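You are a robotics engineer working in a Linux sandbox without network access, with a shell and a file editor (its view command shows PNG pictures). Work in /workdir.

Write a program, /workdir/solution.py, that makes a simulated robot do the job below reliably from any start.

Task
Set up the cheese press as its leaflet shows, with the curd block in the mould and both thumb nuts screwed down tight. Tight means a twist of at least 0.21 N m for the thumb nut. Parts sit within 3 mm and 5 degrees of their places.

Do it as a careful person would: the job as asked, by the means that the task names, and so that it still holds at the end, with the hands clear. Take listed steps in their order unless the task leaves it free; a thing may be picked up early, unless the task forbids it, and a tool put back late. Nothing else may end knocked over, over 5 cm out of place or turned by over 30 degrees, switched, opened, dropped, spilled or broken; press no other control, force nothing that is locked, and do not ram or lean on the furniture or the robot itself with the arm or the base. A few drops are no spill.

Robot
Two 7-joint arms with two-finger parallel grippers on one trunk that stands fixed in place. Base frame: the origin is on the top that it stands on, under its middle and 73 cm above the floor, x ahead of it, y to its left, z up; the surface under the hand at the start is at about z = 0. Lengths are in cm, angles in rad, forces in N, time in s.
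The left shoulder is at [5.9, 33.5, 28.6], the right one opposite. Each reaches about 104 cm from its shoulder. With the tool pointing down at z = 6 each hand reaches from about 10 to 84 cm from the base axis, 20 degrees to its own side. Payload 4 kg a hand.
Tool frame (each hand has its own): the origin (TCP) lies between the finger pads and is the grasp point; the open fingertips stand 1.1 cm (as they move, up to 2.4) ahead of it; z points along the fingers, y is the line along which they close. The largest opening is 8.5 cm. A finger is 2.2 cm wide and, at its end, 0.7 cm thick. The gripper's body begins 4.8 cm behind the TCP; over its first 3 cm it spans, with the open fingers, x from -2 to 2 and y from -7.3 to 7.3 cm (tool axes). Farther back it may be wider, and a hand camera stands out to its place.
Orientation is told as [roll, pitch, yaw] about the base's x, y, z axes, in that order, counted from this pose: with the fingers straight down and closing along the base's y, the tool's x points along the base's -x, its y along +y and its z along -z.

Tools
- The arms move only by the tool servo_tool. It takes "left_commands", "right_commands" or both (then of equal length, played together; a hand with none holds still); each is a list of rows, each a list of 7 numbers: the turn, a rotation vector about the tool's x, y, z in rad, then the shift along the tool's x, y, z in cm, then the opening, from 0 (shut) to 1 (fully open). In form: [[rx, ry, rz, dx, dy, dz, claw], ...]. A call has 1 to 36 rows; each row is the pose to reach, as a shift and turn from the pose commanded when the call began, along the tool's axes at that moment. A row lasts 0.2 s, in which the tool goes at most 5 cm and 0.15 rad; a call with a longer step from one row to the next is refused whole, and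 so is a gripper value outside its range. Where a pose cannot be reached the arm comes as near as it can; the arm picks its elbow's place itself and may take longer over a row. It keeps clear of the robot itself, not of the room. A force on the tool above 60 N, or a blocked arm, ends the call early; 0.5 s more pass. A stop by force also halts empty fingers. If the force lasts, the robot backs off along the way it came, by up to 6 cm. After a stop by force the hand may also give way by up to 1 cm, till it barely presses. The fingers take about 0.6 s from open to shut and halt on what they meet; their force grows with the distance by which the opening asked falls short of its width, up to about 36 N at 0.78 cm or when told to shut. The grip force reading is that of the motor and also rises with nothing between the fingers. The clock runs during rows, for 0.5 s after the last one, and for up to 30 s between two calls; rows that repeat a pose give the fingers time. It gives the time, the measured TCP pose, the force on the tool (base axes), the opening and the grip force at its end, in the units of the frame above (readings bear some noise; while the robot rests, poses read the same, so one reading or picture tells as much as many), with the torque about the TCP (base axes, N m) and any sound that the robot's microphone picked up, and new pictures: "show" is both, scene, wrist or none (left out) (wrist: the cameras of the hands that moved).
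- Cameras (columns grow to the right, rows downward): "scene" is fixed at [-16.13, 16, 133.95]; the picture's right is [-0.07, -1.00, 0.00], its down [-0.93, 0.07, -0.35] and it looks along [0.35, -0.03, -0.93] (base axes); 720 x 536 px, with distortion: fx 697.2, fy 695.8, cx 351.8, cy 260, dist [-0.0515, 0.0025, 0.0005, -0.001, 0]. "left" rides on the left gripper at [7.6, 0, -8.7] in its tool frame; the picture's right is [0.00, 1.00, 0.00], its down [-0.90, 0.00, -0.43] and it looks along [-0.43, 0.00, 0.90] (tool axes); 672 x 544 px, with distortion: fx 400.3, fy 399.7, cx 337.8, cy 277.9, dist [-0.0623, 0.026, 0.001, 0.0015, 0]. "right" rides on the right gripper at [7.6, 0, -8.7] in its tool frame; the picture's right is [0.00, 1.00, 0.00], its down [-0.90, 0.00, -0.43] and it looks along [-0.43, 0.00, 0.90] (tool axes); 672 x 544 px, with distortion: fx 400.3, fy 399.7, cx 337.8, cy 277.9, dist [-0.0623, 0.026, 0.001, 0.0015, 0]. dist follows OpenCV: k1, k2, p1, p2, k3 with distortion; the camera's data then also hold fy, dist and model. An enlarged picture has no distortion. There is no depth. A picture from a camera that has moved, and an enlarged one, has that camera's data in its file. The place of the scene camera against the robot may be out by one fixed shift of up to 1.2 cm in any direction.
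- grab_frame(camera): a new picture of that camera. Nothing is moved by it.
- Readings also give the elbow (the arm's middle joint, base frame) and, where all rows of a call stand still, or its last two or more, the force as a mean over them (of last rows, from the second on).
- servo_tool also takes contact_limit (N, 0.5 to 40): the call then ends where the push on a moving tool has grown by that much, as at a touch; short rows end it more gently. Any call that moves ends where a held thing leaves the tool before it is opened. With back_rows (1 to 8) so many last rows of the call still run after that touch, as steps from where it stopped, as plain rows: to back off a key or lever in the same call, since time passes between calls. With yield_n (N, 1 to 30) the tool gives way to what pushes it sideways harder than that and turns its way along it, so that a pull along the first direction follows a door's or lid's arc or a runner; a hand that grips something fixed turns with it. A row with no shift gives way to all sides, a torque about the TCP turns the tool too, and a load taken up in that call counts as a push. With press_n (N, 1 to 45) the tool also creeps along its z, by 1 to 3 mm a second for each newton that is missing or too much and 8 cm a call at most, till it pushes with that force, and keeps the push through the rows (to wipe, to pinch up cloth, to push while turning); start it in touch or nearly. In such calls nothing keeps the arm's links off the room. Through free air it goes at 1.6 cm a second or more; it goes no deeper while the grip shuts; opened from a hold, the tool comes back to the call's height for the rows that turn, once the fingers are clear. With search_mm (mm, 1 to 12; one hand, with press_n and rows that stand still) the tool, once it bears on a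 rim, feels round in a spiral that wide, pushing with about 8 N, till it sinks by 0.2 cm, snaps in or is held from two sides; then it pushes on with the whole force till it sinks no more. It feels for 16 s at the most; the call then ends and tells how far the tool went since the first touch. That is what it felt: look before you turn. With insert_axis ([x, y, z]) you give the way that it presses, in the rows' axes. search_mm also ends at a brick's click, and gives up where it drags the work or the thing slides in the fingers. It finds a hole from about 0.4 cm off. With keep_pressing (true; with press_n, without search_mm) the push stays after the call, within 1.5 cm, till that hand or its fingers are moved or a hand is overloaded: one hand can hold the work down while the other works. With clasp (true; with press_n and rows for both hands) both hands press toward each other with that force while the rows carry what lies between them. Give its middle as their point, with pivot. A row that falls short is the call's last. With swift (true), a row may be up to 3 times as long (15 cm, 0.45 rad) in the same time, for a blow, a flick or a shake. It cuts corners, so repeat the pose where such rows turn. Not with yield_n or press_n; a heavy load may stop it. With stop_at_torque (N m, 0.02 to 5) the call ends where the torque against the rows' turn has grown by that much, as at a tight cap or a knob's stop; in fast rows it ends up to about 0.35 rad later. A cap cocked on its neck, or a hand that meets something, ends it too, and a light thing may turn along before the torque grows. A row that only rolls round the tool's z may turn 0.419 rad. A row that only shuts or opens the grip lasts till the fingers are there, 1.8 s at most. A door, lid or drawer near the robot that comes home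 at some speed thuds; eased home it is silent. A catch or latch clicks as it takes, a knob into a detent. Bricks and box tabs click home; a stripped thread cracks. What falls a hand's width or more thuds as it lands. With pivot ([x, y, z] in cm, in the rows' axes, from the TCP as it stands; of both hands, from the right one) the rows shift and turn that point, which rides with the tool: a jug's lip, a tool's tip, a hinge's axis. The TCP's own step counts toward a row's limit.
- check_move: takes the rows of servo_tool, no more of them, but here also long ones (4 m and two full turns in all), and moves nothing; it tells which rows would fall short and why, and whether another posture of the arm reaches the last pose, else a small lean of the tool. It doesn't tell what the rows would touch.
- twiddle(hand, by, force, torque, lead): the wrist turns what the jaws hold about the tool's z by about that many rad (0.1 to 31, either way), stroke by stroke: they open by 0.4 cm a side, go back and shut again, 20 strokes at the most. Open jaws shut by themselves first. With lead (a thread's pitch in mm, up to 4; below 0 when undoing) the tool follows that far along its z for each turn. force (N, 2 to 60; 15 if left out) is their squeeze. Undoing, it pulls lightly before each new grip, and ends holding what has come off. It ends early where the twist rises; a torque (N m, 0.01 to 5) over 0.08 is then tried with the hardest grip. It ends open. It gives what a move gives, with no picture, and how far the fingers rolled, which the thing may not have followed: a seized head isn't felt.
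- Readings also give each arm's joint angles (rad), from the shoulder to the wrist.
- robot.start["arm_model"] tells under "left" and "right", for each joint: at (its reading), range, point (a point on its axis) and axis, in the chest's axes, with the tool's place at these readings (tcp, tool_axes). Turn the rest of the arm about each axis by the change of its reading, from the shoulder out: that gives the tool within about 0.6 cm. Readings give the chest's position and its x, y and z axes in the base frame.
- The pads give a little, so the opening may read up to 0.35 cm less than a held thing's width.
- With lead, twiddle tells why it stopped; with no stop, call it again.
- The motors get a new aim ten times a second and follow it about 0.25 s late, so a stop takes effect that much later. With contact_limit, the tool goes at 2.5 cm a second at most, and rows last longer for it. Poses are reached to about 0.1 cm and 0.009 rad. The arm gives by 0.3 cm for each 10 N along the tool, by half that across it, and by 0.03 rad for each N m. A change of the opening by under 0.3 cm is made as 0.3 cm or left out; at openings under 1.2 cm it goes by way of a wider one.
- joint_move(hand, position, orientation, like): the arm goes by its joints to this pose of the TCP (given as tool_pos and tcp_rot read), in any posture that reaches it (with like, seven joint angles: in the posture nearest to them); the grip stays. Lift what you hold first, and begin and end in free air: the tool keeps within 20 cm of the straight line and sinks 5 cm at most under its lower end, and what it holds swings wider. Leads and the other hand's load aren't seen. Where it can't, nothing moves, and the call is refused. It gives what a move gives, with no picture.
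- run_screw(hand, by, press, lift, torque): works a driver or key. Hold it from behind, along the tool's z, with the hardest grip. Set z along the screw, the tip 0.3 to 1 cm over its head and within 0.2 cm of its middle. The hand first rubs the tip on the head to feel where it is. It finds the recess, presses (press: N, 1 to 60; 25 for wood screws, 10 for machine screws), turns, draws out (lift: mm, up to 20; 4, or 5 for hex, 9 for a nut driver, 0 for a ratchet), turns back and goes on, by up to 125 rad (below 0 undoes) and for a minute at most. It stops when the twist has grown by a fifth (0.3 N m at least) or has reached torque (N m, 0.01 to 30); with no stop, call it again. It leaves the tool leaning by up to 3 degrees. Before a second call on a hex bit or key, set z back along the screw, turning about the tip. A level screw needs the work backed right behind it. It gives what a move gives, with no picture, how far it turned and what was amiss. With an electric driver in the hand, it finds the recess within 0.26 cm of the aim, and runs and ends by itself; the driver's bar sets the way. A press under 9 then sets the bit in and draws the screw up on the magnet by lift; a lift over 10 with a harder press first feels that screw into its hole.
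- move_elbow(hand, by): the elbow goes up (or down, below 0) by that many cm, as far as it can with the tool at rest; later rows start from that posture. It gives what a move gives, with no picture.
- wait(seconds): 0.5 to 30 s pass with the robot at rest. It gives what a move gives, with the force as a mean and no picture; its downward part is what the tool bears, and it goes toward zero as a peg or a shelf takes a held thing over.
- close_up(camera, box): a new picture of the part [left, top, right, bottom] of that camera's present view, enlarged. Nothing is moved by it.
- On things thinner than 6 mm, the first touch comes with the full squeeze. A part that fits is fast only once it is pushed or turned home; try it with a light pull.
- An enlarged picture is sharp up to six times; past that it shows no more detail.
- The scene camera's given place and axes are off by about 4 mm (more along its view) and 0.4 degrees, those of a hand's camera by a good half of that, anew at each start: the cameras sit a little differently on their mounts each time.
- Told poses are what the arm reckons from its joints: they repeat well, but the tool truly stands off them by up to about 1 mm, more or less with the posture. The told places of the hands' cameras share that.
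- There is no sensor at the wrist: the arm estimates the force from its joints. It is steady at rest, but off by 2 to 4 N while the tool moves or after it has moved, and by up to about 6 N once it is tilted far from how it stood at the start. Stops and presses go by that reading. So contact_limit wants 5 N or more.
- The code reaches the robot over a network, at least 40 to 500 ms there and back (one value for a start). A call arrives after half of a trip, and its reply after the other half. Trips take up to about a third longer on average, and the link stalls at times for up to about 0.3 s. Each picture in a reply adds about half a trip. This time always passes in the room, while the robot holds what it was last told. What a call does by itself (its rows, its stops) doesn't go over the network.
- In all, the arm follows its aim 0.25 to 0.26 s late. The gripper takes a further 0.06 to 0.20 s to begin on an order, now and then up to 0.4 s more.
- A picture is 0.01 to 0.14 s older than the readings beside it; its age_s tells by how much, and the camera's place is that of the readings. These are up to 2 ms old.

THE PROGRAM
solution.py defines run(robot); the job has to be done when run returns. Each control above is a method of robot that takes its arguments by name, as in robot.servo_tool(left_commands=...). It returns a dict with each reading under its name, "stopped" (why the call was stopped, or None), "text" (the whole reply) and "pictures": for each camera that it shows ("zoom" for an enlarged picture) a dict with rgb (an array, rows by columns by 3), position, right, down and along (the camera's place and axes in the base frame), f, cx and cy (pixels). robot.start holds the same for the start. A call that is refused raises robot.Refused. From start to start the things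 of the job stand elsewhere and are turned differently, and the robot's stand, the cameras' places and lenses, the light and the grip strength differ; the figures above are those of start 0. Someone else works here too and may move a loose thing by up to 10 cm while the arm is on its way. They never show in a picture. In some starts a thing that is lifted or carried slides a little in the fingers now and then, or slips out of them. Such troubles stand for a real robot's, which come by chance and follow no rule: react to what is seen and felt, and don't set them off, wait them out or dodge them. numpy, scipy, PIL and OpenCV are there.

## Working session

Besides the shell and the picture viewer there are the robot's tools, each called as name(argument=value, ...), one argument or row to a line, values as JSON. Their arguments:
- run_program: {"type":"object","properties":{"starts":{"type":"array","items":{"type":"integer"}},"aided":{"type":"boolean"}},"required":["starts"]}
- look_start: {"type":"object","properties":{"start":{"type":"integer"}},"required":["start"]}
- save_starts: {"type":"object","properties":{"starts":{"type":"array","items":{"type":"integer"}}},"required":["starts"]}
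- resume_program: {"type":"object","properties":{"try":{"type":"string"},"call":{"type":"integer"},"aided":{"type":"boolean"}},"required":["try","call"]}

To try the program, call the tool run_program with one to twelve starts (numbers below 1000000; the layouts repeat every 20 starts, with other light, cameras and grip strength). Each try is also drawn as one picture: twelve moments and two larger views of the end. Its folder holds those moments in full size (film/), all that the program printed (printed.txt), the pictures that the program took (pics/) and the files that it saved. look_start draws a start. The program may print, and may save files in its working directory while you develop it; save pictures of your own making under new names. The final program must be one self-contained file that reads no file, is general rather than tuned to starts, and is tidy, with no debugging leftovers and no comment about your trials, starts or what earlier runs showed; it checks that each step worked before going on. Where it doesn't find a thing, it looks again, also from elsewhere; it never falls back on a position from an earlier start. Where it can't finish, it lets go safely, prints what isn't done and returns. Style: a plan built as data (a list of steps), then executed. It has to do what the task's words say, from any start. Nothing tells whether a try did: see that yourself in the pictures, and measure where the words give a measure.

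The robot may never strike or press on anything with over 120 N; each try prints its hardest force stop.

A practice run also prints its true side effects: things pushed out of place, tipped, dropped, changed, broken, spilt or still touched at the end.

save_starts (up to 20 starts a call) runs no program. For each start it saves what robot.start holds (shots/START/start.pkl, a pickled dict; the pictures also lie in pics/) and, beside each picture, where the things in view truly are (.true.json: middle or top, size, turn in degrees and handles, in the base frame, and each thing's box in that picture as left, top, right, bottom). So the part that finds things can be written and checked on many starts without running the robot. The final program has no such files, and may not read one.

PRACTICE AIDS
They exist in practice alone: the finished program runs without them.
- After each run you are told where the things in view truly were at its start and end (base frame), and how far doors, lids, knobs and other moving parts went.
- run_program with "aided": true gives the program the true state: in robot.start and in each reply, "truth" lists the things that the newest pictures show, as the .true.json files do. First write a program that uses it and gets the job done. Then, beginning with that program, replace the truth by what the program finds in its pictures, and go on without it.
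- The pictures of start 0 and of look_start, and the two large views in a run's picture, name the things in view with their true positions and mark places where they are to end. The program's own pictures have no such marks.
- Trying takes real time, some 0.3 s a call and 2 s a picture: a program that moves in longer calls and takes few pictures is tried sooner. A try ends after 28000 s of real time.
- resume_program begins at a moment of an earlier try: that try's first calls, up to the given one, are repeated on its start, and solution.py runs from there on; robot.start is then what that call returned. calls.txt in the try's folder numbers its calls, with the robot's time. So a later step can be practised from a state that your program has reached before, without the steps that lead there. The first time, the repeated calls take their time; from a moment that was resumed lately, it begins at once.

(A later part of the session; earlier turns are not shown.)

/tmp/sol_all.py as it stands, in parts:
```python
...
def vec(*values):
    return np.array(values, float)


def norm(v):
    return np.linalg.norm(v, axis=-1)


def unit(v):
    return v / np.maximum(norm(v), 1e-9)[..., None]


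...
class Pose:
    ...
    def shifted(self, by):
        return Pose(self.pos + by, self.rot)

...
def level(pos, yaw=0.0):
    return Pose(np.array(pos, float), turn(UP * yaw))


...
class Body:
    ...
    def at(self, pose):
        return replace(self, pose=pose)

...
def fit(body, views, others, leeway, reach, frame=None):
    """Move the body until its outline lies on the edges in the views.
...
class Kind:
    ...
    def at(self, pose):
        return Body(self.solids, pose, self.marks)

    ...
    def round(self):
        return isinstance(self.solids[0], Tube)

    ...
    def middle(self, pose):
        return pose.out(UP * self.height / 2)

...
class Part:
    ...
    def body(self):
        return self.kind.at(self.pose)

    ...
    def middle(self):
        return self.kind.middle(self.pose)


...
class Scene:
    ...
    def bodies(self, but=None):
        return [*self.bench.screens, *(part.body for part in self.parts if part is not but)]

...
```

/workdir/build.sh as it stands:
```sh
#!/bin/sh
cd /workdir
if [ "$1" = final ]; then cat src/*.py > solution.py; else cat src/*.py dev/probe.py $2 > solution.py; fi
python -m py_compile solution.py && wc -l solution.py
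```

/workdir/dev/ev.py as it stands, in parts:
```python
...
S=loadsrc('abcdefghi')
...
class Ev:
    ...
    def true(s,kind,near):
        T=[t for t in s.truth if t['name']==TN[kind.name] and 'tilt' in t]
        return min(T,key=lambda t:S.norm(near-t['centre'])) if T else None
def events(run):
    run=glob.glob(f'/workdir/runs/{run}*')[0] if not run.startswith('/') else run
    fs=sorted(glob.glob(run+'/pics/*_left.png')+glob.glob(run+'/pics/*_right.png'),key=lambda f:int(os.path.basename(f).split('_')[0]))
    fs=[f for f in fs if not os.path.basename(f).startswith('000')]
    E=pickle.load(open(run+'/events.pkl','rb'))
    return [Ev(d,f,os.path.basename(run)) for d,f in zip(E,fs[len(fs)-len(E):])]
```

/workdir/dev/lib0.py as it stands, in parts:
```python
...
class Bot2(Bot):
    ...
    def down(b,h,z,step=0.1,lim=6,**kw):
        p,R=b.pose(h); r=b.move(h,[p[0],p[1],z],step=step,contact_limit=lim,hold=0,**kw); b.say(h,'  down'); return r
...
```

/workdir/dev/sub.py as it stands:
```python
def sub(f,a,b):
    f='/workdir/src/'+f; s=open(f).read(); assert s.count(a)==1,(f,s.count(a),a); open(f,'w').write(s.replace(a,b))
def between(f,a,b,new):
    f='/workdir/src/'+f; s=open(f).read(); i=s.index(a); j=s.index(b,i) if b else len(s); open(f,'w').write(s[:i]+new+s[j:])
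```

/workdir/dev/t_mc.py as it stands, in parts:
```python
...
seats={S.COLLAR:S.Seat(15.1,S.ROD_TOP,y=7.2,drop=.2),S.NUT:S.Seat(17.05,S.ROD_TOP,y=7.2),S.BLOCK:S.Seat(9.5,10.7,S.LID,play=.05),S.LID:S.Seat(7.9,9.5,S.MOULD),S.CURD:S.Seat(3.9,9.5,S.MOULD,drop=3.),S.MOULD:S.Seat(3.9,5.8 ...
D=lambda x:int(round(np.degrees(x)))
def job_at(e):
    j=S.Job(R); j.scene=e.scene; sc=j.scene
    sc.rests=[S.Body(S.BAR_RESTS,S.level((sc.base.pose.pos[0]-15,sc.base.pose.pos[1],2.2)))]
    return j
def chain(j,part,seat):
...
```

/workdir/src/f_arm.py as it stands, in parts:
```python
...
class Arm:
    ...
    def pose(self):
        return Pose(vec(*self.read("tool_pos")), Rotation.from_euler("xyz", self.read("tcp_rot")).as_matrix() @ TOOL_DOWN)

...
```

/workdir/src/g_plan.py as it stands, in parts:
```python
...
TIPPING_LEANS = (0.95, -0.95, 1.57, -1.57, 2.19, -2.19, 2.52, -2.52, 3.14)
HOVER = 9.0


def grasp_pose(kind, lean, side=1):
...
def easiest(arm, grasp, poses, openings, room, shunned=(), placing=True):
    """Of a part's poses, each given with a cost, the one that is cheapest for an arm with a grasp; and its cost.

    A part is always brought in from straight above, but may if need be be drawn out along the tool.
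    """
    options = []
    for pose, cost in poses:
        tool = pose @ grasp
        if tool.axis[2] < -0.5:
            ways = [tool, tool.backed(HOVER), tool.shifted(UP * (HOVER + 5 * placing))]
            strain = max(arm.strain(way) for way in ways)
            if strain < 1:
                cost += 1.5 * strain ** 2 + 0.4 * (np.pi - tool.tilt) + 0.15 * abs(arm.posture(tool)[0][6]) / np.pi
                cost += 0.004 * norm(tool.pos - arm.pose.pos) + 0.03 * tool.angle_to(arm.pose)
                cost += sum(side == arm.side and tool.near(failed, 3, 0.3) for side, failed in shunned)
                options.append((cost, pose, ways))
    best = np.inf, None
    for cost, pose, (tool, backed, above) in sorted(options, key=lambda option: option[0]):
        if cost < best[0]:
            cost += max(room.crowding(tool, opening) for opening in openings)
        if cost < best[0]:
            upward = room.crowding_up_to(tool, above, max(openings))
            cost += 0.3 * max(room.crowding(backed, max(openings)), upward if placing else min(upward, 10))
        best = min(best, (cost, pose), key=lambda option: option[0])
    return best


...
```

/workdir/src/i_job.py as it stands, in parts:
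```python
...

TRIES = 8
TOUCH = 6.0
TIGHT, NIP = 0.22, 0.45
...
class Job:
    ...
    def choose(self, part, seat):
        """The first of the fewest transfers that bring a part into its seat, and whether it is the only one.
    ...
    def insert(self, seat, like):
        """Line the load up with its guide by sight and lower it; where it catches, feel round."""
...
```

```bash
cd /workdir && cat > dev/t_free.py <<'E'
import sys; sys.path.insert(0,'/workdir/dev')
from ev import *
from collections import defaultdict
R=defaultdict(list)
LOOSE=(0.5,0.05,0.5,1e-4,0.12,0.005)
for run in sorted(r for a in sys.argv[1:] for r in glob.glob(f'/workdir/runs/{a}*')):
    for e in events(run):
        if e.by!='watch_load' or not e.load: continue
        k=e.load.kind; tt=e.true(k,e.load.middle)
        if not tt or S.norm(tt['centre']-e.load.middle)>2: continue
        H=S.level(e.tool.pos,np.arctan2(-e.tool.rot[0,1],e.tool.rot[1,1])); held=e.load.pose; others=e.scene.bodies(but=e.load)
        fits=[S.fit(k.at(held.shifted(-S.UP*s)),[e.view],others,S.HELD,0.35,H) for s in (0,.5,1)]
        a=fits[np.argmax([s.score for s in fits]-S.vec(0,.06,.12))]; slide=held.pos[2]-a.body.pose.pos[2]; nom=held.shifted(-S.UP*slide*(slide>.2))
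        F=S.Pose(k.middle(nom),H.rot)
        b=max((S.fit(k.at(nom.shifted(H.rot[:,0]*x)),[e.view],others,LOOSE,0.45,F) for x in (0,-.4,.4)),key=lambda s:s.evidence)
        en=(k.middle(nom)-tt['centre'])@H.rot; eb=(k.middle(b.body.pose)-tt['centre'])@H.rot
        R[k.name].append((e.run,e.call,a.score,b.score,en,eb,np.degrees(nom.tilt),np.degrees(b.body.pose.tilt),tt['tilt'],(k.middle(b.body.pose)-k.middle(nom))@H.rot))
pickle.dump(R,open('/tmp/free.pkl','wb'))
for k,v in R.items():
    en=np.array([x[4] for x in v]); eb=np.array([x[5] for x in v]); ok=S.norm(en)<.3
    print(k,len(v),'nom',en[ok].mean(0).round(2),en[ok].std(0).round(2),'free',eb[ok].mean(0).round(2),eb[ok].std(0).round(2),'tilt err',np.std([x[7]-x[8] for x in v]).round(1))
    for x in v:
        if abs(x[4][0])>.22 or abs(x[9][0])>.22 or abs(x[6]-x[8])>3 or abs(x[7]-x[8])>4: print('   ',x[0],x[1],'%.2f %.2f'%x[2:4],x[4].round(2),x[5].round(2),'tilt %.0f %.0f %s'%x[6:9])
E
timeout 570 python dev/t_free.py 039 040 041 2>&1 | cut -c1-150 | head -120
```

```text
whey dish 16 nom [-0.03 -0.02  0.05] [0.09 0.05 0.08] free [ 0.    0.03 -0.02] [0.04 0.06 0.05] tilt err 0.5
    039_start51 49 0.53 0.64 [-0.25  0.01  0.12] [ 0.02  0.1  -0.01] tilt 0 0 1
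draining stand 16 nom [ 0.04  0.01 -0.03] [0.06 0.04 0.08] free [ 0.12  0.02 -0.13] [0.09 0.04 0.09] tilt err 0.5
    039_start50 68 0.56 0.66 [-0.05  0.05 -0.2 ] [ 0.18  0.05 -0.26] tilt 0 0 1
mould 16 nom [ 0.02  0.01 -0.01] [0.08 0.03 0.04] free [-0.    0.01  0.27] [0.07 0.03 0.13] tilt err 0.8
curd block 16 nom [-0.    0.02  0.01] [0.08 0.04 0.06] free [ 0.06  0.02 -0.06] [0.06 0.04 0.05] tilt err 0.4
lid 16 nom [ 0.08 -0.   -0.01] [0.07 0.04 0.02] free [0.04 0.02 0.07] [0.06 0.04 0.04] tilt err 0.4
pressing block 27 nom [0.02 0.01 0.02] [0.06 0.04 0.05] free [-0.    0.02  0.04] [0.05 0.05 0.07] tilt err 29.4
    039_start60 145 0.24 0.34 [-0.05 -0.03  1.37] [-0.24  0.01  0.79] tilt 90 79 142
    039_start60 147 0.25 0.36 [-0.05 -0.04  1.38] [-0.24 -0.02  0.79] tilt 90 79 142
    039_start60 149 0.25 0.35 [-0.06 -0.04  1.39] [-0.25 -0.02  0.81] tilt 90 79 142
    039_start60 151 0.22 0.35 [-0.06 -0.04  1.39] [-0.25 -0.01  0.81] tilt 90 79 142
    039_start60 153 0.25 0.37 [-0.06 -0.04  1.39] [-0.25 -0.01  0.81] tilt 90 79 142
    039_start60 156 0.23 0.36 [-0.05 -0.06  1.37] [-0.27 -0.05  0.82] tilt 90 79 142
    039_start60 158 0.24 0.36 [-0.04 -0.06  1.37] [-0.26 -0.03  0.8 ] tilt 90 79 142
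    039_start60 161 0.27 0.38 [-0.05 -0.04  1.34] [-0.25 -0.    0.76] tilt 90 78 142
    039_start60 164 0.20 0.33 [-0.07 -0.06  1.4 ] [-0.27 -0.02  0.86] tilt 90 80 142
    040_start60 191 0.20 0.35 [ 1.69 -0.06  0.05] [ 1.35 -0.05  0.77] tilt 0 7 23
cross bar 15 nom [ 0.    0.01 -0.01] [0.07 0.04 0.04] free [-0.    0.03 -0.02] [0.07 0.04 0.04] tilt err 0.4
    040_start52 160 0.77 0.88 [ 0.13  0.06 -0.07] [-0.12  0.1   0.01] tilt 0 0 0
collar 29 nom [ 0.06  0.01 -0.05] [0.07 0.04 0.06] free [ 0.13  0.01 -0.03] [0.14 0.04 0.16] tilt err 1.0
    040_start52 199 0.84 0.88 [ 0.17 -0.   -0.06] [ 0.4  -0.03 -0.35] tilt 0 3 0
    040_start64 200 0.75 0.88 [-0.04 -0.02 -0.09] [ 0.21 -0.01 -0.21] tilt 0 1 1
    040_start65 217 0.72 0.74 [ 0.05  0.04 -0.  ] [ 0.27  0.05 -0.15] tilt 1 1 0
thumb nut 55 nom [-0.02 -0.01 -0.01] [0.12 0.04 0.05] free [ 0.02 -0.01  0.01] [0.09 0.05 0.06] tilt err 2.9
    039_start55 340 0.51 0.82 [-0.04 -0.01  0.43] [-0.79 -0.02  0.1 ] tilt 0 7 12
    039_start55 348 0.51 0.83 [-0.02  0.05  0.45] [-0.73  0.05  0.12] tilt 0 7 11
    039_start55 356 0.52 0.80 [0.03 0.06 0.46] [-0.62  0.07  0.13] tilt 0 7 11
    039_start55 364 0.49 0.63 [0.   0.03 0.5 ] [-1.17  0.04  0.33] tilt 0 1 11
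    039_start55 372 0.52 0.65 [-0.03  0.01  0.53] [-1.25  0.01  0.36] tilt 0 1 11
    039_start55 380 0.54 0.78 [0.   0.05 0.3 ] [-0.35  0.06  0.12] tilt 0 7 11
    039_start55 388 0.52 0.82 [-0.04 -0.01  0.32] [-0.43 -0.01  0.15] tilt 0 7 11
    039_start55 396 0.66 0.95 [ 0.23 -0.01  0.09] [ 0.05 -0.01  0.  ] tilt 90 96 96
    039_start56 224 0.79 0.91 [-0.07 -0.05  0.03] [ 0.19 -0.06  0.05] tilt 0 0 1
    039_start56 232 0.79 0.88 [-0.    0.02  0.01] [0.25 0.02 0.04] tilt 1 0 1
    039_start56 240 0.78 0.88 [-0.03  0.03 -0.03] [0.23 0.03 0.02] tilt 1 1 1
    040_start63 253 0.85 0.83 [ 0.13  0.05 -0.05] [0.01 0.07 0.06] tilt 0 6 4
    041_start65 112 0.57 0.69 [-0.25 -0.02 -0.1 ] [ 0.07 -0.   -0.09] tilt 0 1 2
    041_start65 120 0.53 0.68 [-0.3  -0.09 -0.03] [ 0.08 -0.08 -0.03] tilt 0 0 2
    041_start65 127 0.60 0.69 [-0.29 -0.06 -0.03] [ 0.03 -0.05 -0.01] tilt 0 0 1
    041_start65 135 0.58 0.66 [-0.32 -0.02 -0.08] [ 0.14 -0.   -0.07] tilt 0 0 2
    041_start65 143 0.66 0.74 [-0.24 -0.06 -0.02] [ 0.02 -0.04  0.  ] tilt 0 0 2
    041_start65 151 0.87 0.91 [-0.18 -0.09  0.02] [ 0.05 -0.09  0.02] tilt 0 0 1
    041_start65 201 0.44 0.66 [-0.57  0.   -0.06] [ 0.25  0.   -0.13] tilt 0 0 5
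    041_start65 209 0.42 0.64 [-0.51 -0.06 -0.07] [ 0.28 -0.06 -0.09] tilt 0 0 5
    041_start65 217 0.46 0.68 [-0.54  0.03 -0.07] [ 0.21  0.03 -0.1 ] tilt 0 0 5
    041_start65 225 0.41 0.68 [-0.53 -0.07 -0.08] [ 0.27 -0.07 -0.13] tilt 0 0 5
    041_start65 233 0.41 0.65 [-0.52 -0.07 -0.06] [ 0.3  -0.07 -0.1 ] tilt 0 0 5
    041_start65 240 0.38 0.65 [-0.48 -0.04 -0.07] [ 0.34 -0.04 -0.1 ] tilt 0 0 5
    041_start65 248 0.40 0.66 [-0.53 -0.02 -0.06] [ 0.28 -0.01 -0.12] tilt 0 0 5
```

```bash
cd /workdir && cat dev/shot.py; python dev/shot.py /tmp/a.png 041_start65 191 196 201 112
```

```text
import sys; sys.path.insert(0,'/workdir/dev')
from ev import *
# shot.py out run call... : sheet of pictures with the model drawn in
out,run=sys.argv[1:3]; calls=[int(c) for c in sys.argv[3:]]
ims=[]
for e in events('/workdir/runs/'+run):
    if e.call in calls:
        im=overlay(e.view,[p.body for p in e.parts]+[S.ROBOT_FEET],k=1,sp=0.5); cv2.putText(im,f'{e.call} {e.by}',(5,20),0,.7,(255,255,0),2); ims.append(im)
sheet(ims,out,min(3,len(ims)),560)
```

View /tmp/a.png

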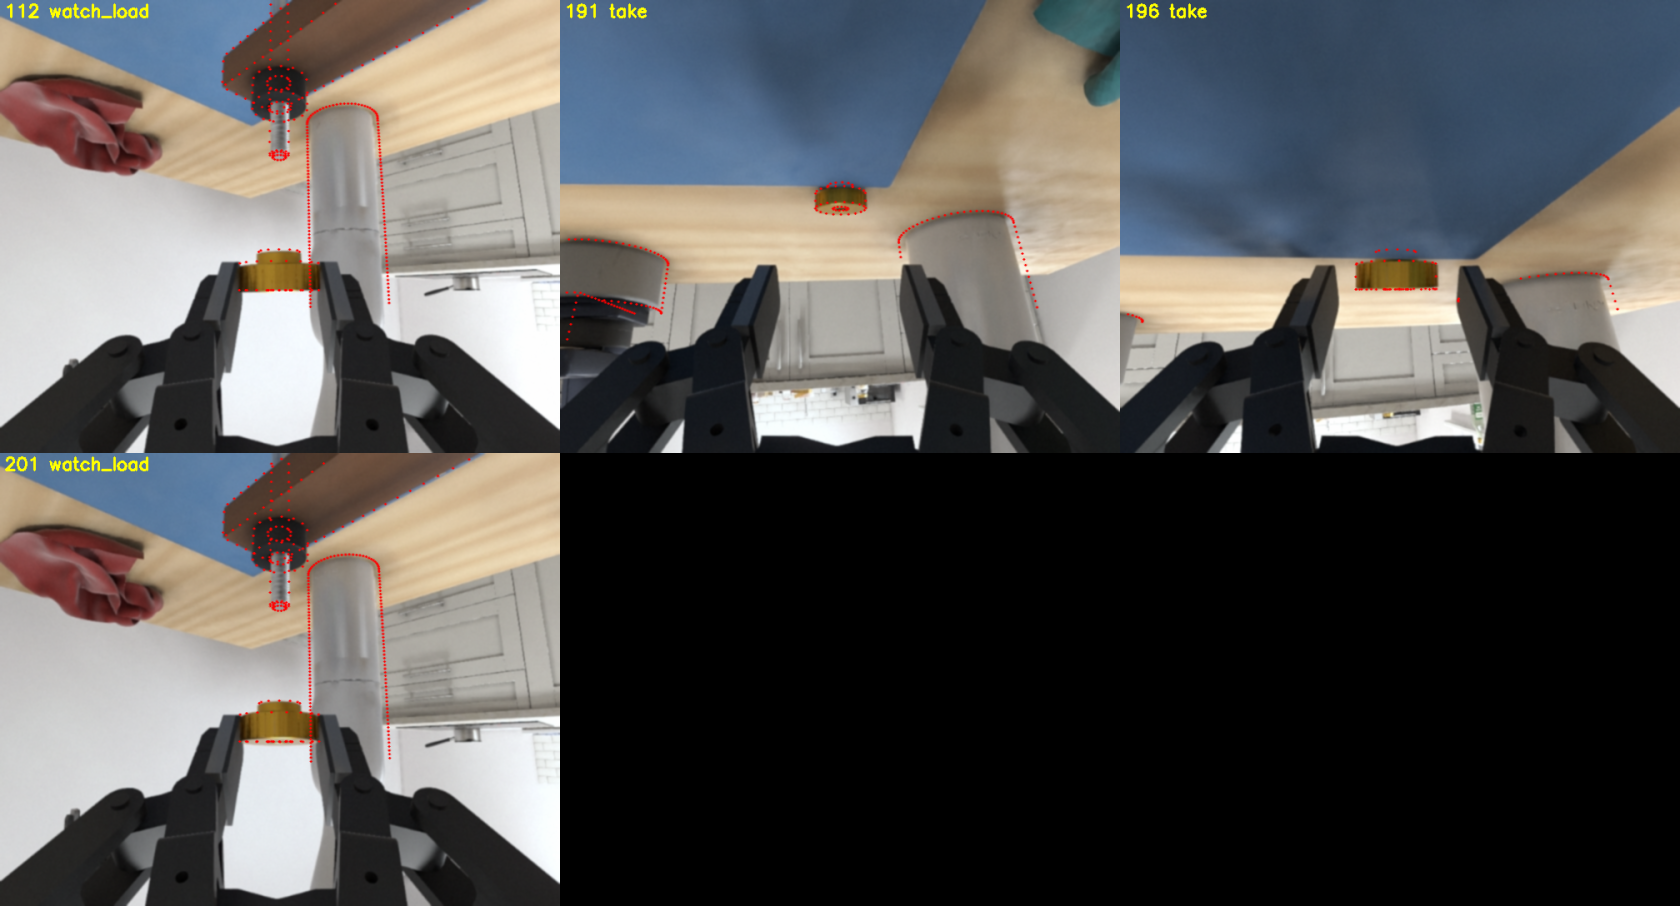

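```bash
cd /workdir && cat > /tmp/e.py <<'E'
import sys; sys.path.insert(0,'/workdir/dev')
from sub import *
sub('g_plan.py','''                cost += 0.004 * norm''','''                cost += (1.5 + placing) * max(0, 0.7 - tool.rot[2] @ TO_CAMERA)
                cost += 0.004 * norm''')
sub('g_plan.py','''HOVER = 9.0
''','''HOVER = 9.0
TO_CAMERA = unit(vec(7.6, 0, -8.7))
''')
sub('g_plan.py','''    A part is always brought in from straight above, but may if need be be drawn out along the tool.
''','''    The hand should be upright and unstrained, with its camera looking down. A part is always brought in
    from straight above, but it may be drawn out along the tool where there is no room above it.
''')
E
python /tmp/e.py; cat > /tmp/t2.py <<'E'
import sys; sys.path.insert(0,'/workdir/dev')
from t_mc import *
E=events('/workdir/runs/041_start65')
for c in (64,191):
    e=[e for e in E if e.call==c][0]; j=job_at(e)
    part=[p for p in e.parts if p.kind is S.NUT and p.pose.pos[1]<-15][0]
    T,d=j.choose(part,seats[S.NUT]); a=T.start@T.grasp
    print(c,D(part.pose.tilt),chain(j,part,seats[S.NUT]),(a.rot[2]@S.TO_CAMERA).round(2))
E
python /tmp/t2.py
```

```text
64 16 ['r8.0 42>54 t0 HOME'] 0.14
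191 13 ['r5.7 23>36 t0 HOME'] 0.43
```

```bash
cd /workdir && cat > /tmp/e.py <<'E'
import sys; sys.path.insert(0,'/workdir/dev')
from sub import *
sub('i_job.py','TRIES = 8\n','TRIES = 12\n')
E
python /tmp/e.py; ./build.sh; (for a in "COLLAR up 15 3" "COLLAR side 15 4" "BLOCK side 15 5" "BLOCK down 6 6" "CURD side 15 7" "MOULD side 15 8" "LID up 15 9" "NUT up 20 10" "STAND up 15 11" "DISH up 15 12"; do timeout 900 python dev/t_mc.py $a; done > /tmp/mc3.txt 2>&1 &) ; sleep 1
```

```text
1680 solution.py
```

run_program(
  starts=[66,67,68,69,70,71,72,73,74,75],
  aided=true,
)

```text
start 66: the program ran to its end; ended at 1517 s after 432 calls; force stops 0; side effects: none; picture: runs/042_start66/film.png
truly, at the start (base frame, cm): whey dish middle [46.7, 41.9, 1.9], turned 1.0 degrees; draining stand middle [29.8, 53.3, 2.2], turned 29.0 degrees; cheese mould middle [44.4, 6.3, 3.8], turned -170.0 degrees; curd block middle [51.2, -4.7, 3.0], turned 17.0 degrees; mould lid middle [36.5, 8.5, 2.4], turned -90.0 degrees; pressing block middle [40.4, -1.5, 3.0], turned 134.0 degrees; cross bar middle [25.5, 24.0, 3.0], turned -90.0 degrees; spacer collar middle [23.8, 10.4, 1.6], turned 25.0 degrees; spacer collar middle [29.5, 3.5, 1.6], turned -90.0 degrees; thumb nut middle [24.2, 4.0, 1.8], turned -90.0 degrees; thumb nut middle [16.7, 2.1, 0.8], turned -138.0 degrees; lid middle [66.5, 66.0, 16.7], turned -90.0 degrees; teal t-shirt middle [38.8, -21.0, 3.2], its own corners (two of the hem, then the upper outer ends) [[30.9, -21.5, 0.1], [38.1, -20.7, 0.1], [43.7, -30.9, 0.1], [33.3, -13.4, 0.1]], the middle of its top edge [47.2, -23.3, 0.5], 20% lying open; cheese press base middle [40.5, 24.0, 10.3], turned -90.0 degrees; blue work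 board middle [37.0, 24.0, 1.1], turned -90.0 degrees; lid middle [66.5, -18.0, 16.7], turned -90.0 degrees
truly, at the end (base frame, cm): whey dish middle [40.5, 24.0, 4.8], turned -74.0 degrees; draining stand middle [40.5, 24.2, 5.5], turned -76.0 degrees; cheese mould middle [40.5, 24.0, 7.6], turned -169.0 degrees; mould lid middle [40.5, 24.1, 10.2], turned -84.0 degrees; pressing block middle [40.4, 24.1, 12.4], turned 134.0 degrees; cross bar middle [40.4, 24.1, 15.2], turned -90.0 degrees; spacer collar middle [40.4, 16.9, 16.7], turned -63.0 degrees; spacer collar middle [40.5, 31.3, 16.6], turned -45.0 degrees; thumb nut middle [40.4, 31.2, 17.9], turned 100.0 degrees; thumb nut middle [40.5, 16.8, 18.0], turned -47.0 degrees; teal t-shirt middle [38.8, -21.0, 3.2], its own corners (two of the hem, then the upper outer ends) [[30.9, -21.5, 0.1], [38.1, -20.7, 0.1], [43.7, -30.9, 0.1], [33.3, -13.4, 0.1]], the middle of its top edge [47.2, -23.3, 0.5], 20% lying open; red napkin middle [36.5, 74.8, 1.7], its own corners [[34.4, 85.2, 0.1], [27.1, 73.6, 0.5], [35.6, 60.4, 2.6], [46.7, 80.4, 0.1]], 35% lying open; lid middle [66.5, 66.0, 16.7], turned -90.0 degrees
curd block into the mould: the left hand was stopped: stopped in row 5 (left hand): the held thing left the tool; the commanded pose is now the measured one
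thumb nut onto a rod: joint_move was refused: it found no way there; nothing moved
The cheese press is set up and both thumb nuts are tight.

start 67: the program ran to its end; ended at 1500 s after 423 calls; force stops 0; side effects: none; picture: runs/042_start67/film.png
truly, at the start (base frame, cm): whey dish middle [47.7, 29.6, 1.9], turned -10.0 degrees; draining stand middle [28.5, 33.0, 2.2], turned -108.0 degrees; cheese mould middle [45.5, -6.5, 3.8], turned -90.0 degrees; curd block middle [34.6, -19.6, 3.0], turned -12.0 degrees; mould lid middle [36.5, -6.5, 2.4], turned -90.0 degrees; pressing block middle [56.8, -20.4, 1.9], turned 78.0 degrees; cross bar middle [25.5, 9.0, 3.0], turned -90.0 degrees; spacer collar middle [31.3, -5.5, 1.6], turned -94.0 degrees; spacer collar middle [29.5, -11.5, 1.6], turned -90.0 degrees; thumb nut middle [24.2, -11.0, 1.8], turned -90.0 degrees; lid middle [66.5, -33.0, 16.7], turned -90.0 degrees; cheese press base middle [40.5, 9.0, 10.3], turned -90.0 degrees; glass storage jar middle [66.5, -33.0, 8.2], turned -90.0 degrees; teal t-shirt middle [38.8, -36.0, 3.2], its own corners (two of the hem, then the upper outer ends) [[30.9, -36.5, 0.1], [38.1, -35.7, 0.1], [43.7, -45.9, 0.1], [33.3, -28.4, 0.1]], the middle of its top edge [47.2, -38.3, 0.5], 20% lying open; cheese press leaflet middle [64.5, 9.0, 13.3], turned -90.0 degrees; blue work board middle [37.0, 9.0, 1.1], turned -90.0 degrees
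truly, at the end (base frame, cm): whey dish middle [40.5, 9.1, 4.8], turned -41.0 degrees; draining stand middle [40.5, 9.0, 5.5], turned -108.0 degrees; cheese mould middle [40.6, 9.1, 7.6], turned -90.0 degrees; mould lid middle [40.6, 9.1, 10.2], turned -59.0 degrees; pressing block middle [40.5, 9.1, 12.4], turned 169.0 degrees; cross bar middle [40.4, 9.0, 15.2], turned -90.0 degrees; spacer collar middle [40.5, 1.9, 16.7], turned -120.0 degrees; spacer collar middle [40.5, 16.3, 16.6], turned 37.0 degrees; thumb nut middle [40.5, 16.2, 17.9], turned 70.0 degrees; thumb nut middle [40.5, 1.8, 18.0], turned 1.0 degrees; teal t-shirt middle [38.8, -36.0, 3.2], its own corners (two of the hem, then the upper outer ends) [[30.9, -36.5, 0.1], [38.1, -35.7, 0.1], [43.7, -45.9, 0.1], [33.3, -28.4, 0.1]], the middle of its top edge [47.2, -38.3, 0.5], 20% lying open; red napkin middle [36.5, 59.8, 1.7], its own corners [[34.4, 70.2, 0.1], [27.1, 58.6, 0.5], [35.6, 45.4, 2.6], [46.7, 65.4, 0.1]], 35% lying open
thumb nut onto a rod: the left hand was stopped: stopped in row 5 (left hand): the held thing left the tool; the commanded pose is now the measured one
The cheese press is set up and both thumb nuts are tight.

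start 68: the program ran to its end; ended at 1336 s after 376 calls; force stops 0; side effects: none; picture: runs/042_start68/film.png
truly, at the start (base frame, cm): whey dish middle [44.5, 34.0, 1.9], turned -90.0 degrees; draining stand middle [22.8, 35.9, 2.2], turned -33.0 degrees; cheese mould middle [48.3, -6.8, 3.8], turned -146.0 degrees; curd block middle [43.4, -16.4, 3.0], turned 116.0 degrees; mould lid middle [37.3, -1.6, 2.4], turned -63.0 degrees; pressing block middle [34.3, -16.1, 3.0], turned -63.0 degrees; cross bar middle [25.5, 14.0, 3.0], turned -90.0 degrees; spacer collar middle [30.1, 10.5, 1.6], turned -130.0 degrees; spacer collar middle [29.5, -6.5, 1.6], turned -90.0 degrees; thumb nut middle [16.1, -5.0, 0.8], turned -2.0 degrees; thumb nut middle [26.9, -12.6, 1.8], turned 29.0 degrees; lid middle [66.5, -28.0, 16.7], turned -90.0 degrees; teal t-shirt middle [38.8, -31.1, 3.2], its own corners (two of the hem, then the upper outer ends) [[30.9, -31.5, 0.1], [38.1, -30.7, 0.1], [43.7, -40.9, 0.1], [33.3, -23.4, 0.1]], the middle of its top edge [47.2, -33.3, 0.5], 20% lying open; glass storage jar middle [66.5, -28.0, 8.2], turned -90.0 degrees; cheese press leaflet middle [64.5, 14.0, 13.3], turned -90.0 degrees; cheese press base middle [40.5, 14.0, 10.3], turned -90.0 degrees
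truly, at the end (base frame, cm): whey dish middle [40.4, 14.1, 4.8], turned -91.0 degrees; draining stand middle [40.5, 14.0, 5.5], turned -109.0 degrees; cheese mould middle [40.5, 14.1, 7.6], turned -146.0 degrees; mould lid middle [40.5, 14.1, 10.2], turned -18.0 degrees; pressing block middle [40.5, 14.1, 12.4], turned 71.0 degrees; cross bar middle [40.5, 14.0, 15.2], turned -90.0 degrees; spacer collar middle [40.4, 6.8, 16.7], turned -133.0 degrees; spacer collar middle [40.5, 21.3, 16.6], turned -41.0 degrees; thumb nut middle [40.5, 6.8, 18.0], turned 43.0 degrees; thumb nut middle [40.5, 21.2, 17.9], turned -170.0 degrees; teal t-shirt middle [38.8, -31.1, 3.2], its own corners (two of the hem, then the upper outer ends) [[30.9, -31.5, 0.1], [38.1, -30.7, 0.1], [43.7, -40.9, 0.1], [33.3, -23.4, 0.1]], the middle of its top edge [47.2, -33.3, 0.5], 20% lying open; red napkin middle [36.5, 64.8, 1.7], its own corners [[34.4, 75.2, 0.1], [27.2, 63.5, 0.5], [35.6, 50.4, 2.6], [46.7, 70.4, 0.1]], 35% lying open; lid middle [66.5, 56.0, 16.7], turned -90.0 degrees; lid middle [66.5, 71.0, 16.7], turned -90.0 degrees
The cheese press is set up and both thumb nuts are tight.

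start 69: the program ran to its end; ended at 1465 s after 411 calls; force stops 0; side effects: none; picture: runs/042_start69/film.png
truly, at the start (base frame, cm): whey dish middle [43.0, 43.4, 1.9], turned -173.0 degrees; draining stand middle [30.8, 47.2, 2.2], turned 11.0 degrees; cheese mould middle [49.6, 8.8, 3.8], turned 179.0 degrees; curd block middle [48.3, -0.3, 3.0], turned 34.0 degrees; mould lid middle [37.9, 7.0, 2.4], turned 77.0 degrees; pressing block middle [35.3, -2.9, 3.0], turned -123.0 degrees; cross bar middle [25.5, 24.0, 3.0], turned -90.0 degrees; spacer collar middle [21.5, 9.7, 1.6], turned -123.0 degrees; spacer collar middle [29.5, 3.5, 1.6], turned -90.0 degrees; thumb nut middle [24.2, 4.0, 1.8], turned -90.0 degrees; thumb nut middle [27.2, -7.5, 1.8], turned 178.0 degrees; lid middle [66.5, 66.0, 16.7], turned -90.0 degrees; glass storage jar middle [66.5, 66.0, 8.2], turned -90.0 degrees; lid middle [66.5, 81.0, 16.7], turned -90.0 degrees; red napkin middle [36.5, 74.8, 1.7], its own corners [[34.4, 85.2, 0.1], [27.2, 73.5, 0.5], [35.6, 60.4, 2.6], [46.7, 80.4, 0.1]], 35% lying open; glass storage jar middle [66.5, 81.0, 8.2], turned -90.0 degrees
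truly, at the end (base frame, cm): whey dish middle [40.5, 24.0, 4.8], turned 172.0 degrees; draining stand middle [40.5, 24.0, 5.5], turned -49.0 degrees; cheese mould middle [40.5, 24.0, 7.6], turned 164.0 degrees; mould lid middle [40.5, 24.0, 10.2], turned 77.0 degrees; pressing block middle [40.5, 24.0, 12.4], turned -124.0 degrees; cross bar middle [40.4, 24.0, 15.2], turned -90.0 degrees; spacer collar middle [40.5, 16.8, 16.7], turned 146.0 degrees; spacer collar middle [40.6, 31.2, 16.6], turned -46.0 degrees; thumb nut middle [40.5, 31.2, 17.9], turned 88.0 degrees; thumb nut middle [40.5, 16.8, 18.0], turned -121.0 degrees; teal t-shirt middle [38.8, -21.1, 3.2], its own corners (two of the hem, then the upper outer ends) [[30.9, -21.5, 0.1], [38.1, -20.7, 0.1], [43.7, -30.9, 0.1], [33.3, -13.4, 0.1]], the middle of its top edge [47.2, -23.3, 0.5], 20% lying open; red napkin middle [36.5, 74.8, 1.7], its own corners [[34.4, 85.2, 0.1], [27.2, 73.5, 0.5], [35.6, 60.4, 2.6], [46.7, 80.4, 0.1]], 35% lying open; lid middle [66.5, 66.0, 16.7], turned -90.0 degrees
curd block into the mould: the left hand was stopped: stopped in row 4 (left hand): the held thing left the tool; the commanded pose is now the measured one
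The cheese press is set up and both thumb nuts are tight.

start 70: the program ran to its end; ended at 1486 s after 384 calls; force stops 0; side effects: none; picture: runs/042_start70/film.png
truly, at the start (base frame, cm): whey dish middle [42.2, 44.1, 1.9], turned 100.0 degrees; draining stand middle [21.9, 44.9, 2.2], turned -100.0 degrees; cheese mould middle [47.1, 8.6, 3.8], turned -7.0 degrees; curd block middle [48.2, -2.4, 3.0], turned -66.0 degrees; mould lid middle [36.5, 8.5, 2.4], turned -90.0 degrees; pressing block middle [36.8, -5.1, 3.0], turned -90.0 degrees; cross bar middle [25.5, 24.0, 3.0], turned -90.0 degrees; spacer collar middle [12.0, 11.7, 0.6], turned -90.0 degrees; spacer collar middle [23.7, 2.8, 1.6], turned -21.0 degrees; thumb nut middle [16.9, 3.0, 0.8], turned 82.0 degrees; thumb nut middle [25.5, -6.9, 1.8], turned 31.0 degrees; cheese press base middle [40.5, 24.0, 10.3], turned -90.0 degrees; teal t-shirt middle [38.8, -21.1, 3.2], its own corners (two of the hem, then the upper outer ends) [[30.9, -21.5, 0.1], [38.1, -20.7, 0.1], [43.7, -30.9, 0.1], [33.3, -13.4, 0.1]], the middle of its top edge [47.2, -23.3, 0.5], 20% lying open; blue work board middle [37.0, 24.0, 1.1], turned -90.0 degrees; lid middle [66.5, -18.0, 16.7], turned -90.0 degrees; cheese press leaflet middle [64.5, 24.0, 13.3], turned -90.0 degrees
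truly, at the end (base frame, cm): whey dish middle [40.5, 24.1, 4.8], turned 85.0 degrees; draining stand middle [40.6, 24.1, 5.5], turned 170.0 degrees; cheese mould middle [40.5, 24.1, 7.6], turned -22.0 degrees; mould lid middle [40.5, 24.0, 10.2], turned -90.0 degrees; pressing block middle [40.6, 24.0, 12.4], turned -76.0 degrees; cross bar middle [40.4, 24.0, 15.2], turned -90.0 degrees; spacer collar middle [40.5, 31.3, 16.6], turned 175.0 degrees; spacer collar middle [40.4, 16.8, 16.7], turned -128.0 degrees; thumb nut middle [40.5, 31.2, 17.9], turned -120.0 degrees; thumb nut middle [40.5, 16.8, 18.0], turned 77.0 degrees; teal t-shirt middle [38.8, -21.1, 3.2], its own corners (two of the hem, then the upper outer ends) [[30.9, -21.5, 0.1], [38.1, -20.7, 0.1], [43.7, -30.9, 0.1], [33.3, -13.4, 0.1]], the middle of its top edge [47.2, -23.3, 0.5], 20% lying open; red napkin middle [36.5, 74.8, 1.7], its own corners [[34.4, 85.2, 0.1], [27.2, 73.5, 0.5], [35.6, 60.4, 2.6], [46.7, 80.4, 0.1]], 35% lying open; lid middle [66.5, -33.0, 16.7], turned -90.0 degrees
The cheese press is set up and both thumb nuts are tight.

start 71: the program ran to its end; ended at 1355 s after 368 calls; force stops 0; side effects: none; picture: runs/042_start71/film.png
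truly, at the start (base frame, cm): whey dish middle [34.6, 32.8, 1.9], turned -94.0 degrees; draining stand middle [21.5, 34.4, 2.2], turned -171.0 degrees; cheese mould middle [40.5, -1.5, 3.8], turned -90.0 degrees; curd block middle [49.6, -14.8, 2.7], turned -64.0 degrees; mould lid middle [45.7, 9.0, 2.4], turned -88.0 degrees; pressing block middle [41.5, -11.9, 3.0], turned -44.0 degrees; cross bar middle [20.5, 14.0, 3.0], turned -90.0 degrees; spacer collar middle [10.0, 2.6, 0.6], turned 160.0 degrees; spacer collar middle [25.4, -7.3, 1.6], turned 86.0 degrees; thumb nut middle [16.1, -6.4, 1.8], turned 50.0 degrees; thumb nut middle [12.9, -21.3, 0.8], turned 15.0 degrees; lid middle [61.5, -28.0, 16.7], turned -90.0 degrees; cheese press leaflet middle [59.5, 14.0, 13.3], turned -90.0 degrees; cheese press base middle [35.5, 14.0, 10.3], turned -90.0 degrees; lid middle [61.5, 56.0, 16.7], turned -90.0 degrees; glass storage jar middle [61.5, -28.0, 8.2], turned -90.0 degrees
truly, at the end (base frame, cm): whey dish middle [35.5, 13.9, 4.8], turned -151.0 degrees; draining stand middle [35.5, 14.0, 5.5], turned -126.0 degrees; cheese mould middle [35.4, 13.9, 7.6], turned -75.0 degrees; mould lid middle [35.4, 14.0, 10.2], turned -178.0 degrees; pressing block middle [35.5, 14.0, 12.4], turned -15.0 degrees; cross bar middle [35.4, 14.0, 15.2], turned -90.0 degrees; spacer collar middle [35.4, 6.8, 16.7], turned -93.0 degrees; spacer collar middle [35.6, 21.2, 16.6], turned 134.0 degrees; thumb nut middle [35.5, 6.8, 18.0], turned 95.0 degrees; thumb nut middle [35.5, 21.2, 17.9], turned 14.0 degrees; teal t-shirt middle [33.8, -31.1, 3.2], its own corners (two of the hem, then the upper outer ends) [[25.9, -31.5, 0.1], [33.1, -30.7, 0.1], [38.7, -40.9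, 0.1], [28.3, -23.4, 0.1]], the middle of its top edge [42.2, -33.3, 0.5], 20% lying open; red napkin middle [31.5, 64.8, 1.7], its own corners [[29.4, 75.2, 0.1], [22.2, 63.5, 0.5], [30.6, 50.4, 2.6], [41.7, 70.4, 0.1]], 35% lying open; lid middle [61.5, 56.0, 16.7], turned -90.0 degrees; lid middle [61.5, -28.0, 16.7], turned -90.0 degrees; lid middle [61.5, 71.0, 16.7], turned -90.0 degrees; glass storage jar middle [61.5, 56.0, 8.2], turned -90.0 degrees
The cheese press is set up and both thumb nuts are tight.

start 72: the program ran to its end; ended at 1333 s after 381 calls; force stops 0; side effects: none; picture: runs/042_start72/film.png
truly, at the start (base frame, cm): whey dish middle [44.5, 34.0, 1.9], turned -90.0 degrees; draining stand middle [28.6, 39.7, 2.2], turned 114.0 degrees; cheese mould middle [47.1, -3.0, 3.8], turned 89.0 degrees; curd block middle [44.0, -16.0, 3.0], turned -123.0 degrees; mould lid middle [38.9, -4.0, 2.4], turned -134.0 degrees; pressing block middle [35.1, -16.2, 3.0], turned -25.0 degrees; cross bar middle [25.5, 14.0, 3.0], turned -90.0 degrees; spacer collar middle [30.6, 7.1, 1.6], turned -48.0 degrees; spacer collar middle [31.4, -6.6, 1.6], turned -5.0 degrees; thumb nut middle [24.2, -6.0, 1.8], turned -90.0 degrees; thumb nut middle [16.9, -20.2, 0.8], turned -180.0 degrees; lid middle [66.5, -28.0, 16.7], turned -90.0 degrees; teal t-shirt middle [38.8, -31.1, 3.2], its own corners (two of the hem, then the upper outer ends) [[30.9, -31.5, 0.1], [38.1, -30.7, 0.1], [43.7, -40.9, 0.1], [33.3, -23.4, 0.1]], the middle of its top edge [47.2, -33.3, 0.5], 20% lying open; cheese press leaflet middle [64.5, 14.0, 13.3], turned -90.0 degrees; cheese press base middle [40.5, 14.0, 10.3], turned -90.0 degrees;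 glass storage jar middle [66.5, -28.0, 8.2], turned -90.0 degrees
truly, at the end (base frame, cm): whey dish middle [40.5, 14.0, 4.8], turned -90.0 degrees; draining stand middle [40.6, 14.0, 5.5], turned 160.0 degrees; cheese mould middle [40.6, 14.0, 7.6], turned 90.0 degrees; mould lid middle [40.7, 14.0, 10.2], turned -134.0 degrees; pressing block middle [40.7, 14.0, 12.4], turned 111.0 degrees; cross bar middle [40.4, 14.1, 15.2], turned -90.0 degrees; spacer collar middle [40.5, 6.8, 16.7], turned -143.0 degrees; spacer collar middle [40.5, 21.2, 16.6], turned 43.0 degrees; thumb nut middle [40.5, 6.8, 18.0], turned -60.0 degrees; thumb nut middle [40.5, 21.2, 17.9], turned -145.0 degrees; teal t-shirt middle [38.8, -31.1, 3.2], its own corners (two of the hem, then the upper outer ends) [[30.9, -31.5, 0.1], [38.1, -30.7, 0.1], [43.7, -40.9, 0.1], [33.3, -23.4, 0.1]], the middle of its top edge [47.2, -33.3, 0.5], 20% lying open; red napkin middle [36.5, 64.8, 1.7], its own corners [[34.4, 75.2, 0.1], [27.2, 63.5, 0.5], [35.6, 50.4, 2.6], [46.7, 70.4, 0.1]], 35% lying open; lid middle [66.5, 56.0, 16.7], turned -90.0 degrees; lid middle [66.5, -43.0, 16.7], turned -90.0 degrees; lid middle [66.5, -28.0, 16.7], turned -90.0 degrees
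The cheese press is set up and both thumb nuts are tight.

start 73: the program ran to its end; ended at 1342 s after 387 calls; force stops 0; side effects: none; picture: runs/042_start73/film.png
truly, at the start (base frame, cm): whey dish middle [44.9, 46.5, 1.9], turned 82.0 degrees; draining stand middle [30.1, 52.9, 2.2], turned 124.0 degrees; cheese mould middle [46.8, 9.1, 3.8], turned 156.0 degrees; curd block middle [46.9, -4.4, 3.0], turned -60.0 degrees; mould lid middle [38.1, 5.9, 2.4], turned -76.0 degrees; pressing block middle [33.3, -1.8, 3.0], turned -169.0 degrees; cross bar middle [25.5, 24.0, 3.0], turned -90.0 degrees; spacer collar middle [15.6, 15.0, 0.6], turned 58.0 degrees; spacer collar middle [29.5, 3.5, 1.6], turned -90.0 degrees; thumb nut middle [17.6, 3.9, 0.8], turned -113.0 degrees; thumb nut middle [27.4, -5.1, 1.8], turned -157.0 degrees; lid middle [66.5, 66.0, 16.7], turned -90.0 degrees; glass storage jar middle [66.5, 66.0, 8.2], turned -90.0 degrees; cheese press base middle [40.5, 24.0, 10.3], turned -90.0 degrees; teal t-shirt middle [38.8, -21.1, 3.2], its own corners (two of the hem, then the upper outer ends) [[30.9, -21.5, 0.1], [38.1, -20.7, 0.1], [43.7, -30.9, 0.1], [33.3, -13.4, 0.1]], the middle of its top edge [47.2, -23.3, 0.5], 20% lying open; cheese press leaflet middle [64.5, 24.0, 13.3], turned -90.0 degrees
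truly, at the end (base frame, cm): whey dish middle [40.6, 24.0, 4.8], turned 22.0 degrees; draining stand middle [40.7, 24.1, 5.5], turned 33.0 degrees; cheese mould middle [40.7, 24.0, 7.6], turned 141.0 degrees; mould lid middle [40.7, 24.0, 10.2], turned -77.0 degrees; pressing block middle [40.7, 23.9, 12.4], turned -169.0 degrees; cross bar middle [40.4, 24.1, 15.2], turned -90.0 degrees; spacer collar middle [40.5, 16.8, 16.7], turned -33.0 degrees; spacer collar middle [40.5, 31.3, 16.6], turned -46.0 degrees; thumb nut middle [40.5, 16.8, 18.0], turned 128.0 degrees; thumb nut middle [40.5, 31.2, 17.9], turned 29.0 degrees; teal t-shirt middle [38.8, -21.1, 3.2], its own corners (two of the hem, then the upper outer ends) [[30.9, -21.5, 0.1], [38.1, -20.7, 0.1], [43.7, -30.9, 0.1], [33.3, -13.4, 0.1]], the middle of its top edge [47.2, -23.3, 0.5], 20% lying open; red napkin middle [36.5, 74.8, 1.7], its own corners [[34.4, 85.2, 0.1], [27.2, 73.5, 0.5], [35.6, 60.4, 2.6], [46.7, 80.4, 0.1]], 35% lying open; lid middle [66.5, 66.0, 16.7], turned -90.0 degrees
The cheese press is set up and both thumb nuts are tight.

start 74: the program ran to its end; ended at 1625 s after 406 calls; force stops 0; side effects: none; picture: runs/042_start74/film.png
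truly, at the start (base frame, cm): whey dish middle [36.8, 31.4, 1.9], turned -176.0 degrees; draining stand middle [19.7, 29.6, 2.2], turned 123.0 degrees; cheese mould middle [41.0, -9.5, 3.8], turned -102.0 degrees; curd block middle [39.0, -20.6, 3.0], turned -180.0 degrees; mould lid middle [28.1, -5.6, 2.4], turned 12.0 degrees; pressing block middle [31.0, -14.0, 3.0], turned 81.0 degrees; cross bar middle [20.5, 9.0, 3.0], turned -90.0 degrees; spacer collar middle [9.4, -3.2, 0.6], turned 33.0 degrees; spacer collar middle [13.0, -11.2, 0.6], turned 73.0 degrees; thumb nut middle [19.2, -11.0, 1.8], turned -90.0 degrees; thumb nut middle [16.2, -19.6, 1.8], turned 154.0 degrees; cheese press leaflet middle [59.5, 9.0, 13.3], turned -90.0 degrees; lid middle [61.5, -33.0, 16.7], turned -90.0 degrees; cheese press base middle [35.5, 9.0, 10.3], turned -90.0 degrees; lid middle [61.5, 51.0, 16.7], turned -90.0 degrees; blue work board middle [32.0, 9.0, 1.1], turned -90.0 degrees
truly, at the end (base frame, cm): whey dish middle [35.4, 9.0, 4.8], turned -175.0 degrees; draining stand middle [35.5, 9.1, 5.5], turned 138.0 degrees; cheese mould middle [35.5, 9.0, 7.6], turned -101.0 degrees; mould lid middle [35.6, 9.0, 10.2], turned 43.0 degrees; pressing block middle [35.5, 9.0, 12.4], turned -159.0 degrees; cross bar middle [35.5, 9.1, 15.2], turned -90.0 degrees; spacer collar middle [35.5, 16.2, 16.6], turned -12.0 degrees; spacer collar middle [35.4, 1.8, 16.7], turned 21.0 degrees; thumb nut middle [35.5, 1.8, 18.0], turned -60.0 degrees; thumb nut middle [35.5, 16.2, 17.9], turned -31.0 degrees; teal t-shirt middle [33.8, -36.0, 3.2], its own corners (two of the hem, then the upper outer ends) [[25.9, -36.5, 0.1], [33.1, -35.7, 0.1], [38.7, -45.9, 0.1],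 [28.3, -28.4, 0.1]], the middle of its top edge [42.2, -38.3, 0.5], 20% lying open; red napkin middle [31.5, 59.8, 1.7], its own corners [[29.4, 70.2, 0.1], [22.1, 58.6, 0.5], [30.6, 45.4, 2.6], [41.7, 65.4, 0.1]], 35% lying open; lid middle [61.5, -33.0, 16.7], turned -90.0 degrees; lid middle [61.5, 51.0, 16.7], turned -90.0 degrees; lid middle [61.5, 66.0, 16.7], turned -90.0 degrees; glass storage jar middle [61.5, -33.0, 8.2], turned -90.0 degrees
The cheese press is set up and both thumb nuts are tight.

start 75: the program ran to its end; ended at 1446 s after 390 calls; force stops 0; side effects: none; picture: runs/042_start75/film.png
truly, at the start (base frame, cm): whey dish middle [44.5, 34.0, 1.9], turned -90.0 degrees; draining stand middle [30.3, 37.9, 2.2], turned -50.0 degrees; cheese mould middle [48.2, -6.2, 3.8], turned -104.0 degrees; curd block middle [55.1, -15.8, 2.6], turned 13.0 degrees; mould lid middle [36.5, -1.5, 2.4], turned -90.0 degrees; pressing block middle [47.1, -16.1, 3.0], turned 137.0 degrees; cross bar middle [25.5, 14.0, 3.0], turned -90.0 degrees; spacer collar middle [26.6, -1.0, 1.6], turned -15.0 degrees; spacer collar middle [13.8, -6.1, 0.6], turned -20.0 degrees; thumb nut middle [24.2, -6.0, 1.8], turned -90.0 degrees; thumb nut middle [19.0, -17.3, 0.8], turned 64.0 degrees; lid middle [66.5, -28.0, 16.7], turned -90.0 degrees; cheese press base middle [40.5, 14.0, 10.3], turned -90.0 degrees; teal t-shirt middle [38.8, -31.1, 3.2], its own corners (two of the hem, then the upper outer ends) [[30.9, -31.5, 0.1], [38.1, -30.7, 0.1], [43.7, -40.9, 0.1], [33.3, -23.4, 0.1]], the middle of its top edge [47.2, -33.3, 0.5], 20% lying open; blue work board middle [37.0, 14.0, 1.1], turned -90.0 degrees; glass storage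 jar middle [66.5, -28.0, 8.2], turned -90.0 degrees
truly, at the end (base frame, cm): whey dish middle [40.4, 14.0, 4.8], turned -90.0 degrees; draining stand middle [40.5, 14.0, 5.5], turned -125.0 degrees; cheese mould middle [40.6, 14.0, 7.6], turned -103.0 degrees; mould lid middle [40.5, 14.0, 10.2], turned -60.0 degrees; pressing block middle [40.4, 14.0, 12.4], turned 106.0 degrees; cross bar middle [40.4, 14.0, 15.2], turned -90.0 degrees; spacer collar middle [40.5, 6.8, 16.7], turned -11.0 degrees; spacer collar middle [40.4, 21.2, 16.6], turned 41.0 degrees; thumb nut middle [40.5, 21.2, 17.9], turned 61.0 degrees; thumb nut middle [40.5, 6.8, 18.0], turned 35.0 degrees; teal t-shirt middle [38.8, -31.1, 3.2], its own corners (two of the hem, then the upper outer ends) [[30.9, -31.5, 0.1], [38.1, -30.7, 0.1], [43.7, -40.9, 0.1], [33.3, -23.4, 0.1]], the middle of its top edge [47.2, -33.3, 0.5], 20% lying open; red napkin middle [36.5, 64.8, 1.7], its own corners [[34.4, 75.2, 0.1], [27.2, 63.5, 0.5], [35.6, 50.4, 2.6], [46.7, 70.4, 0.1]], 35% lying open
The cheese press is set up and both thumb nuts are tight.
```

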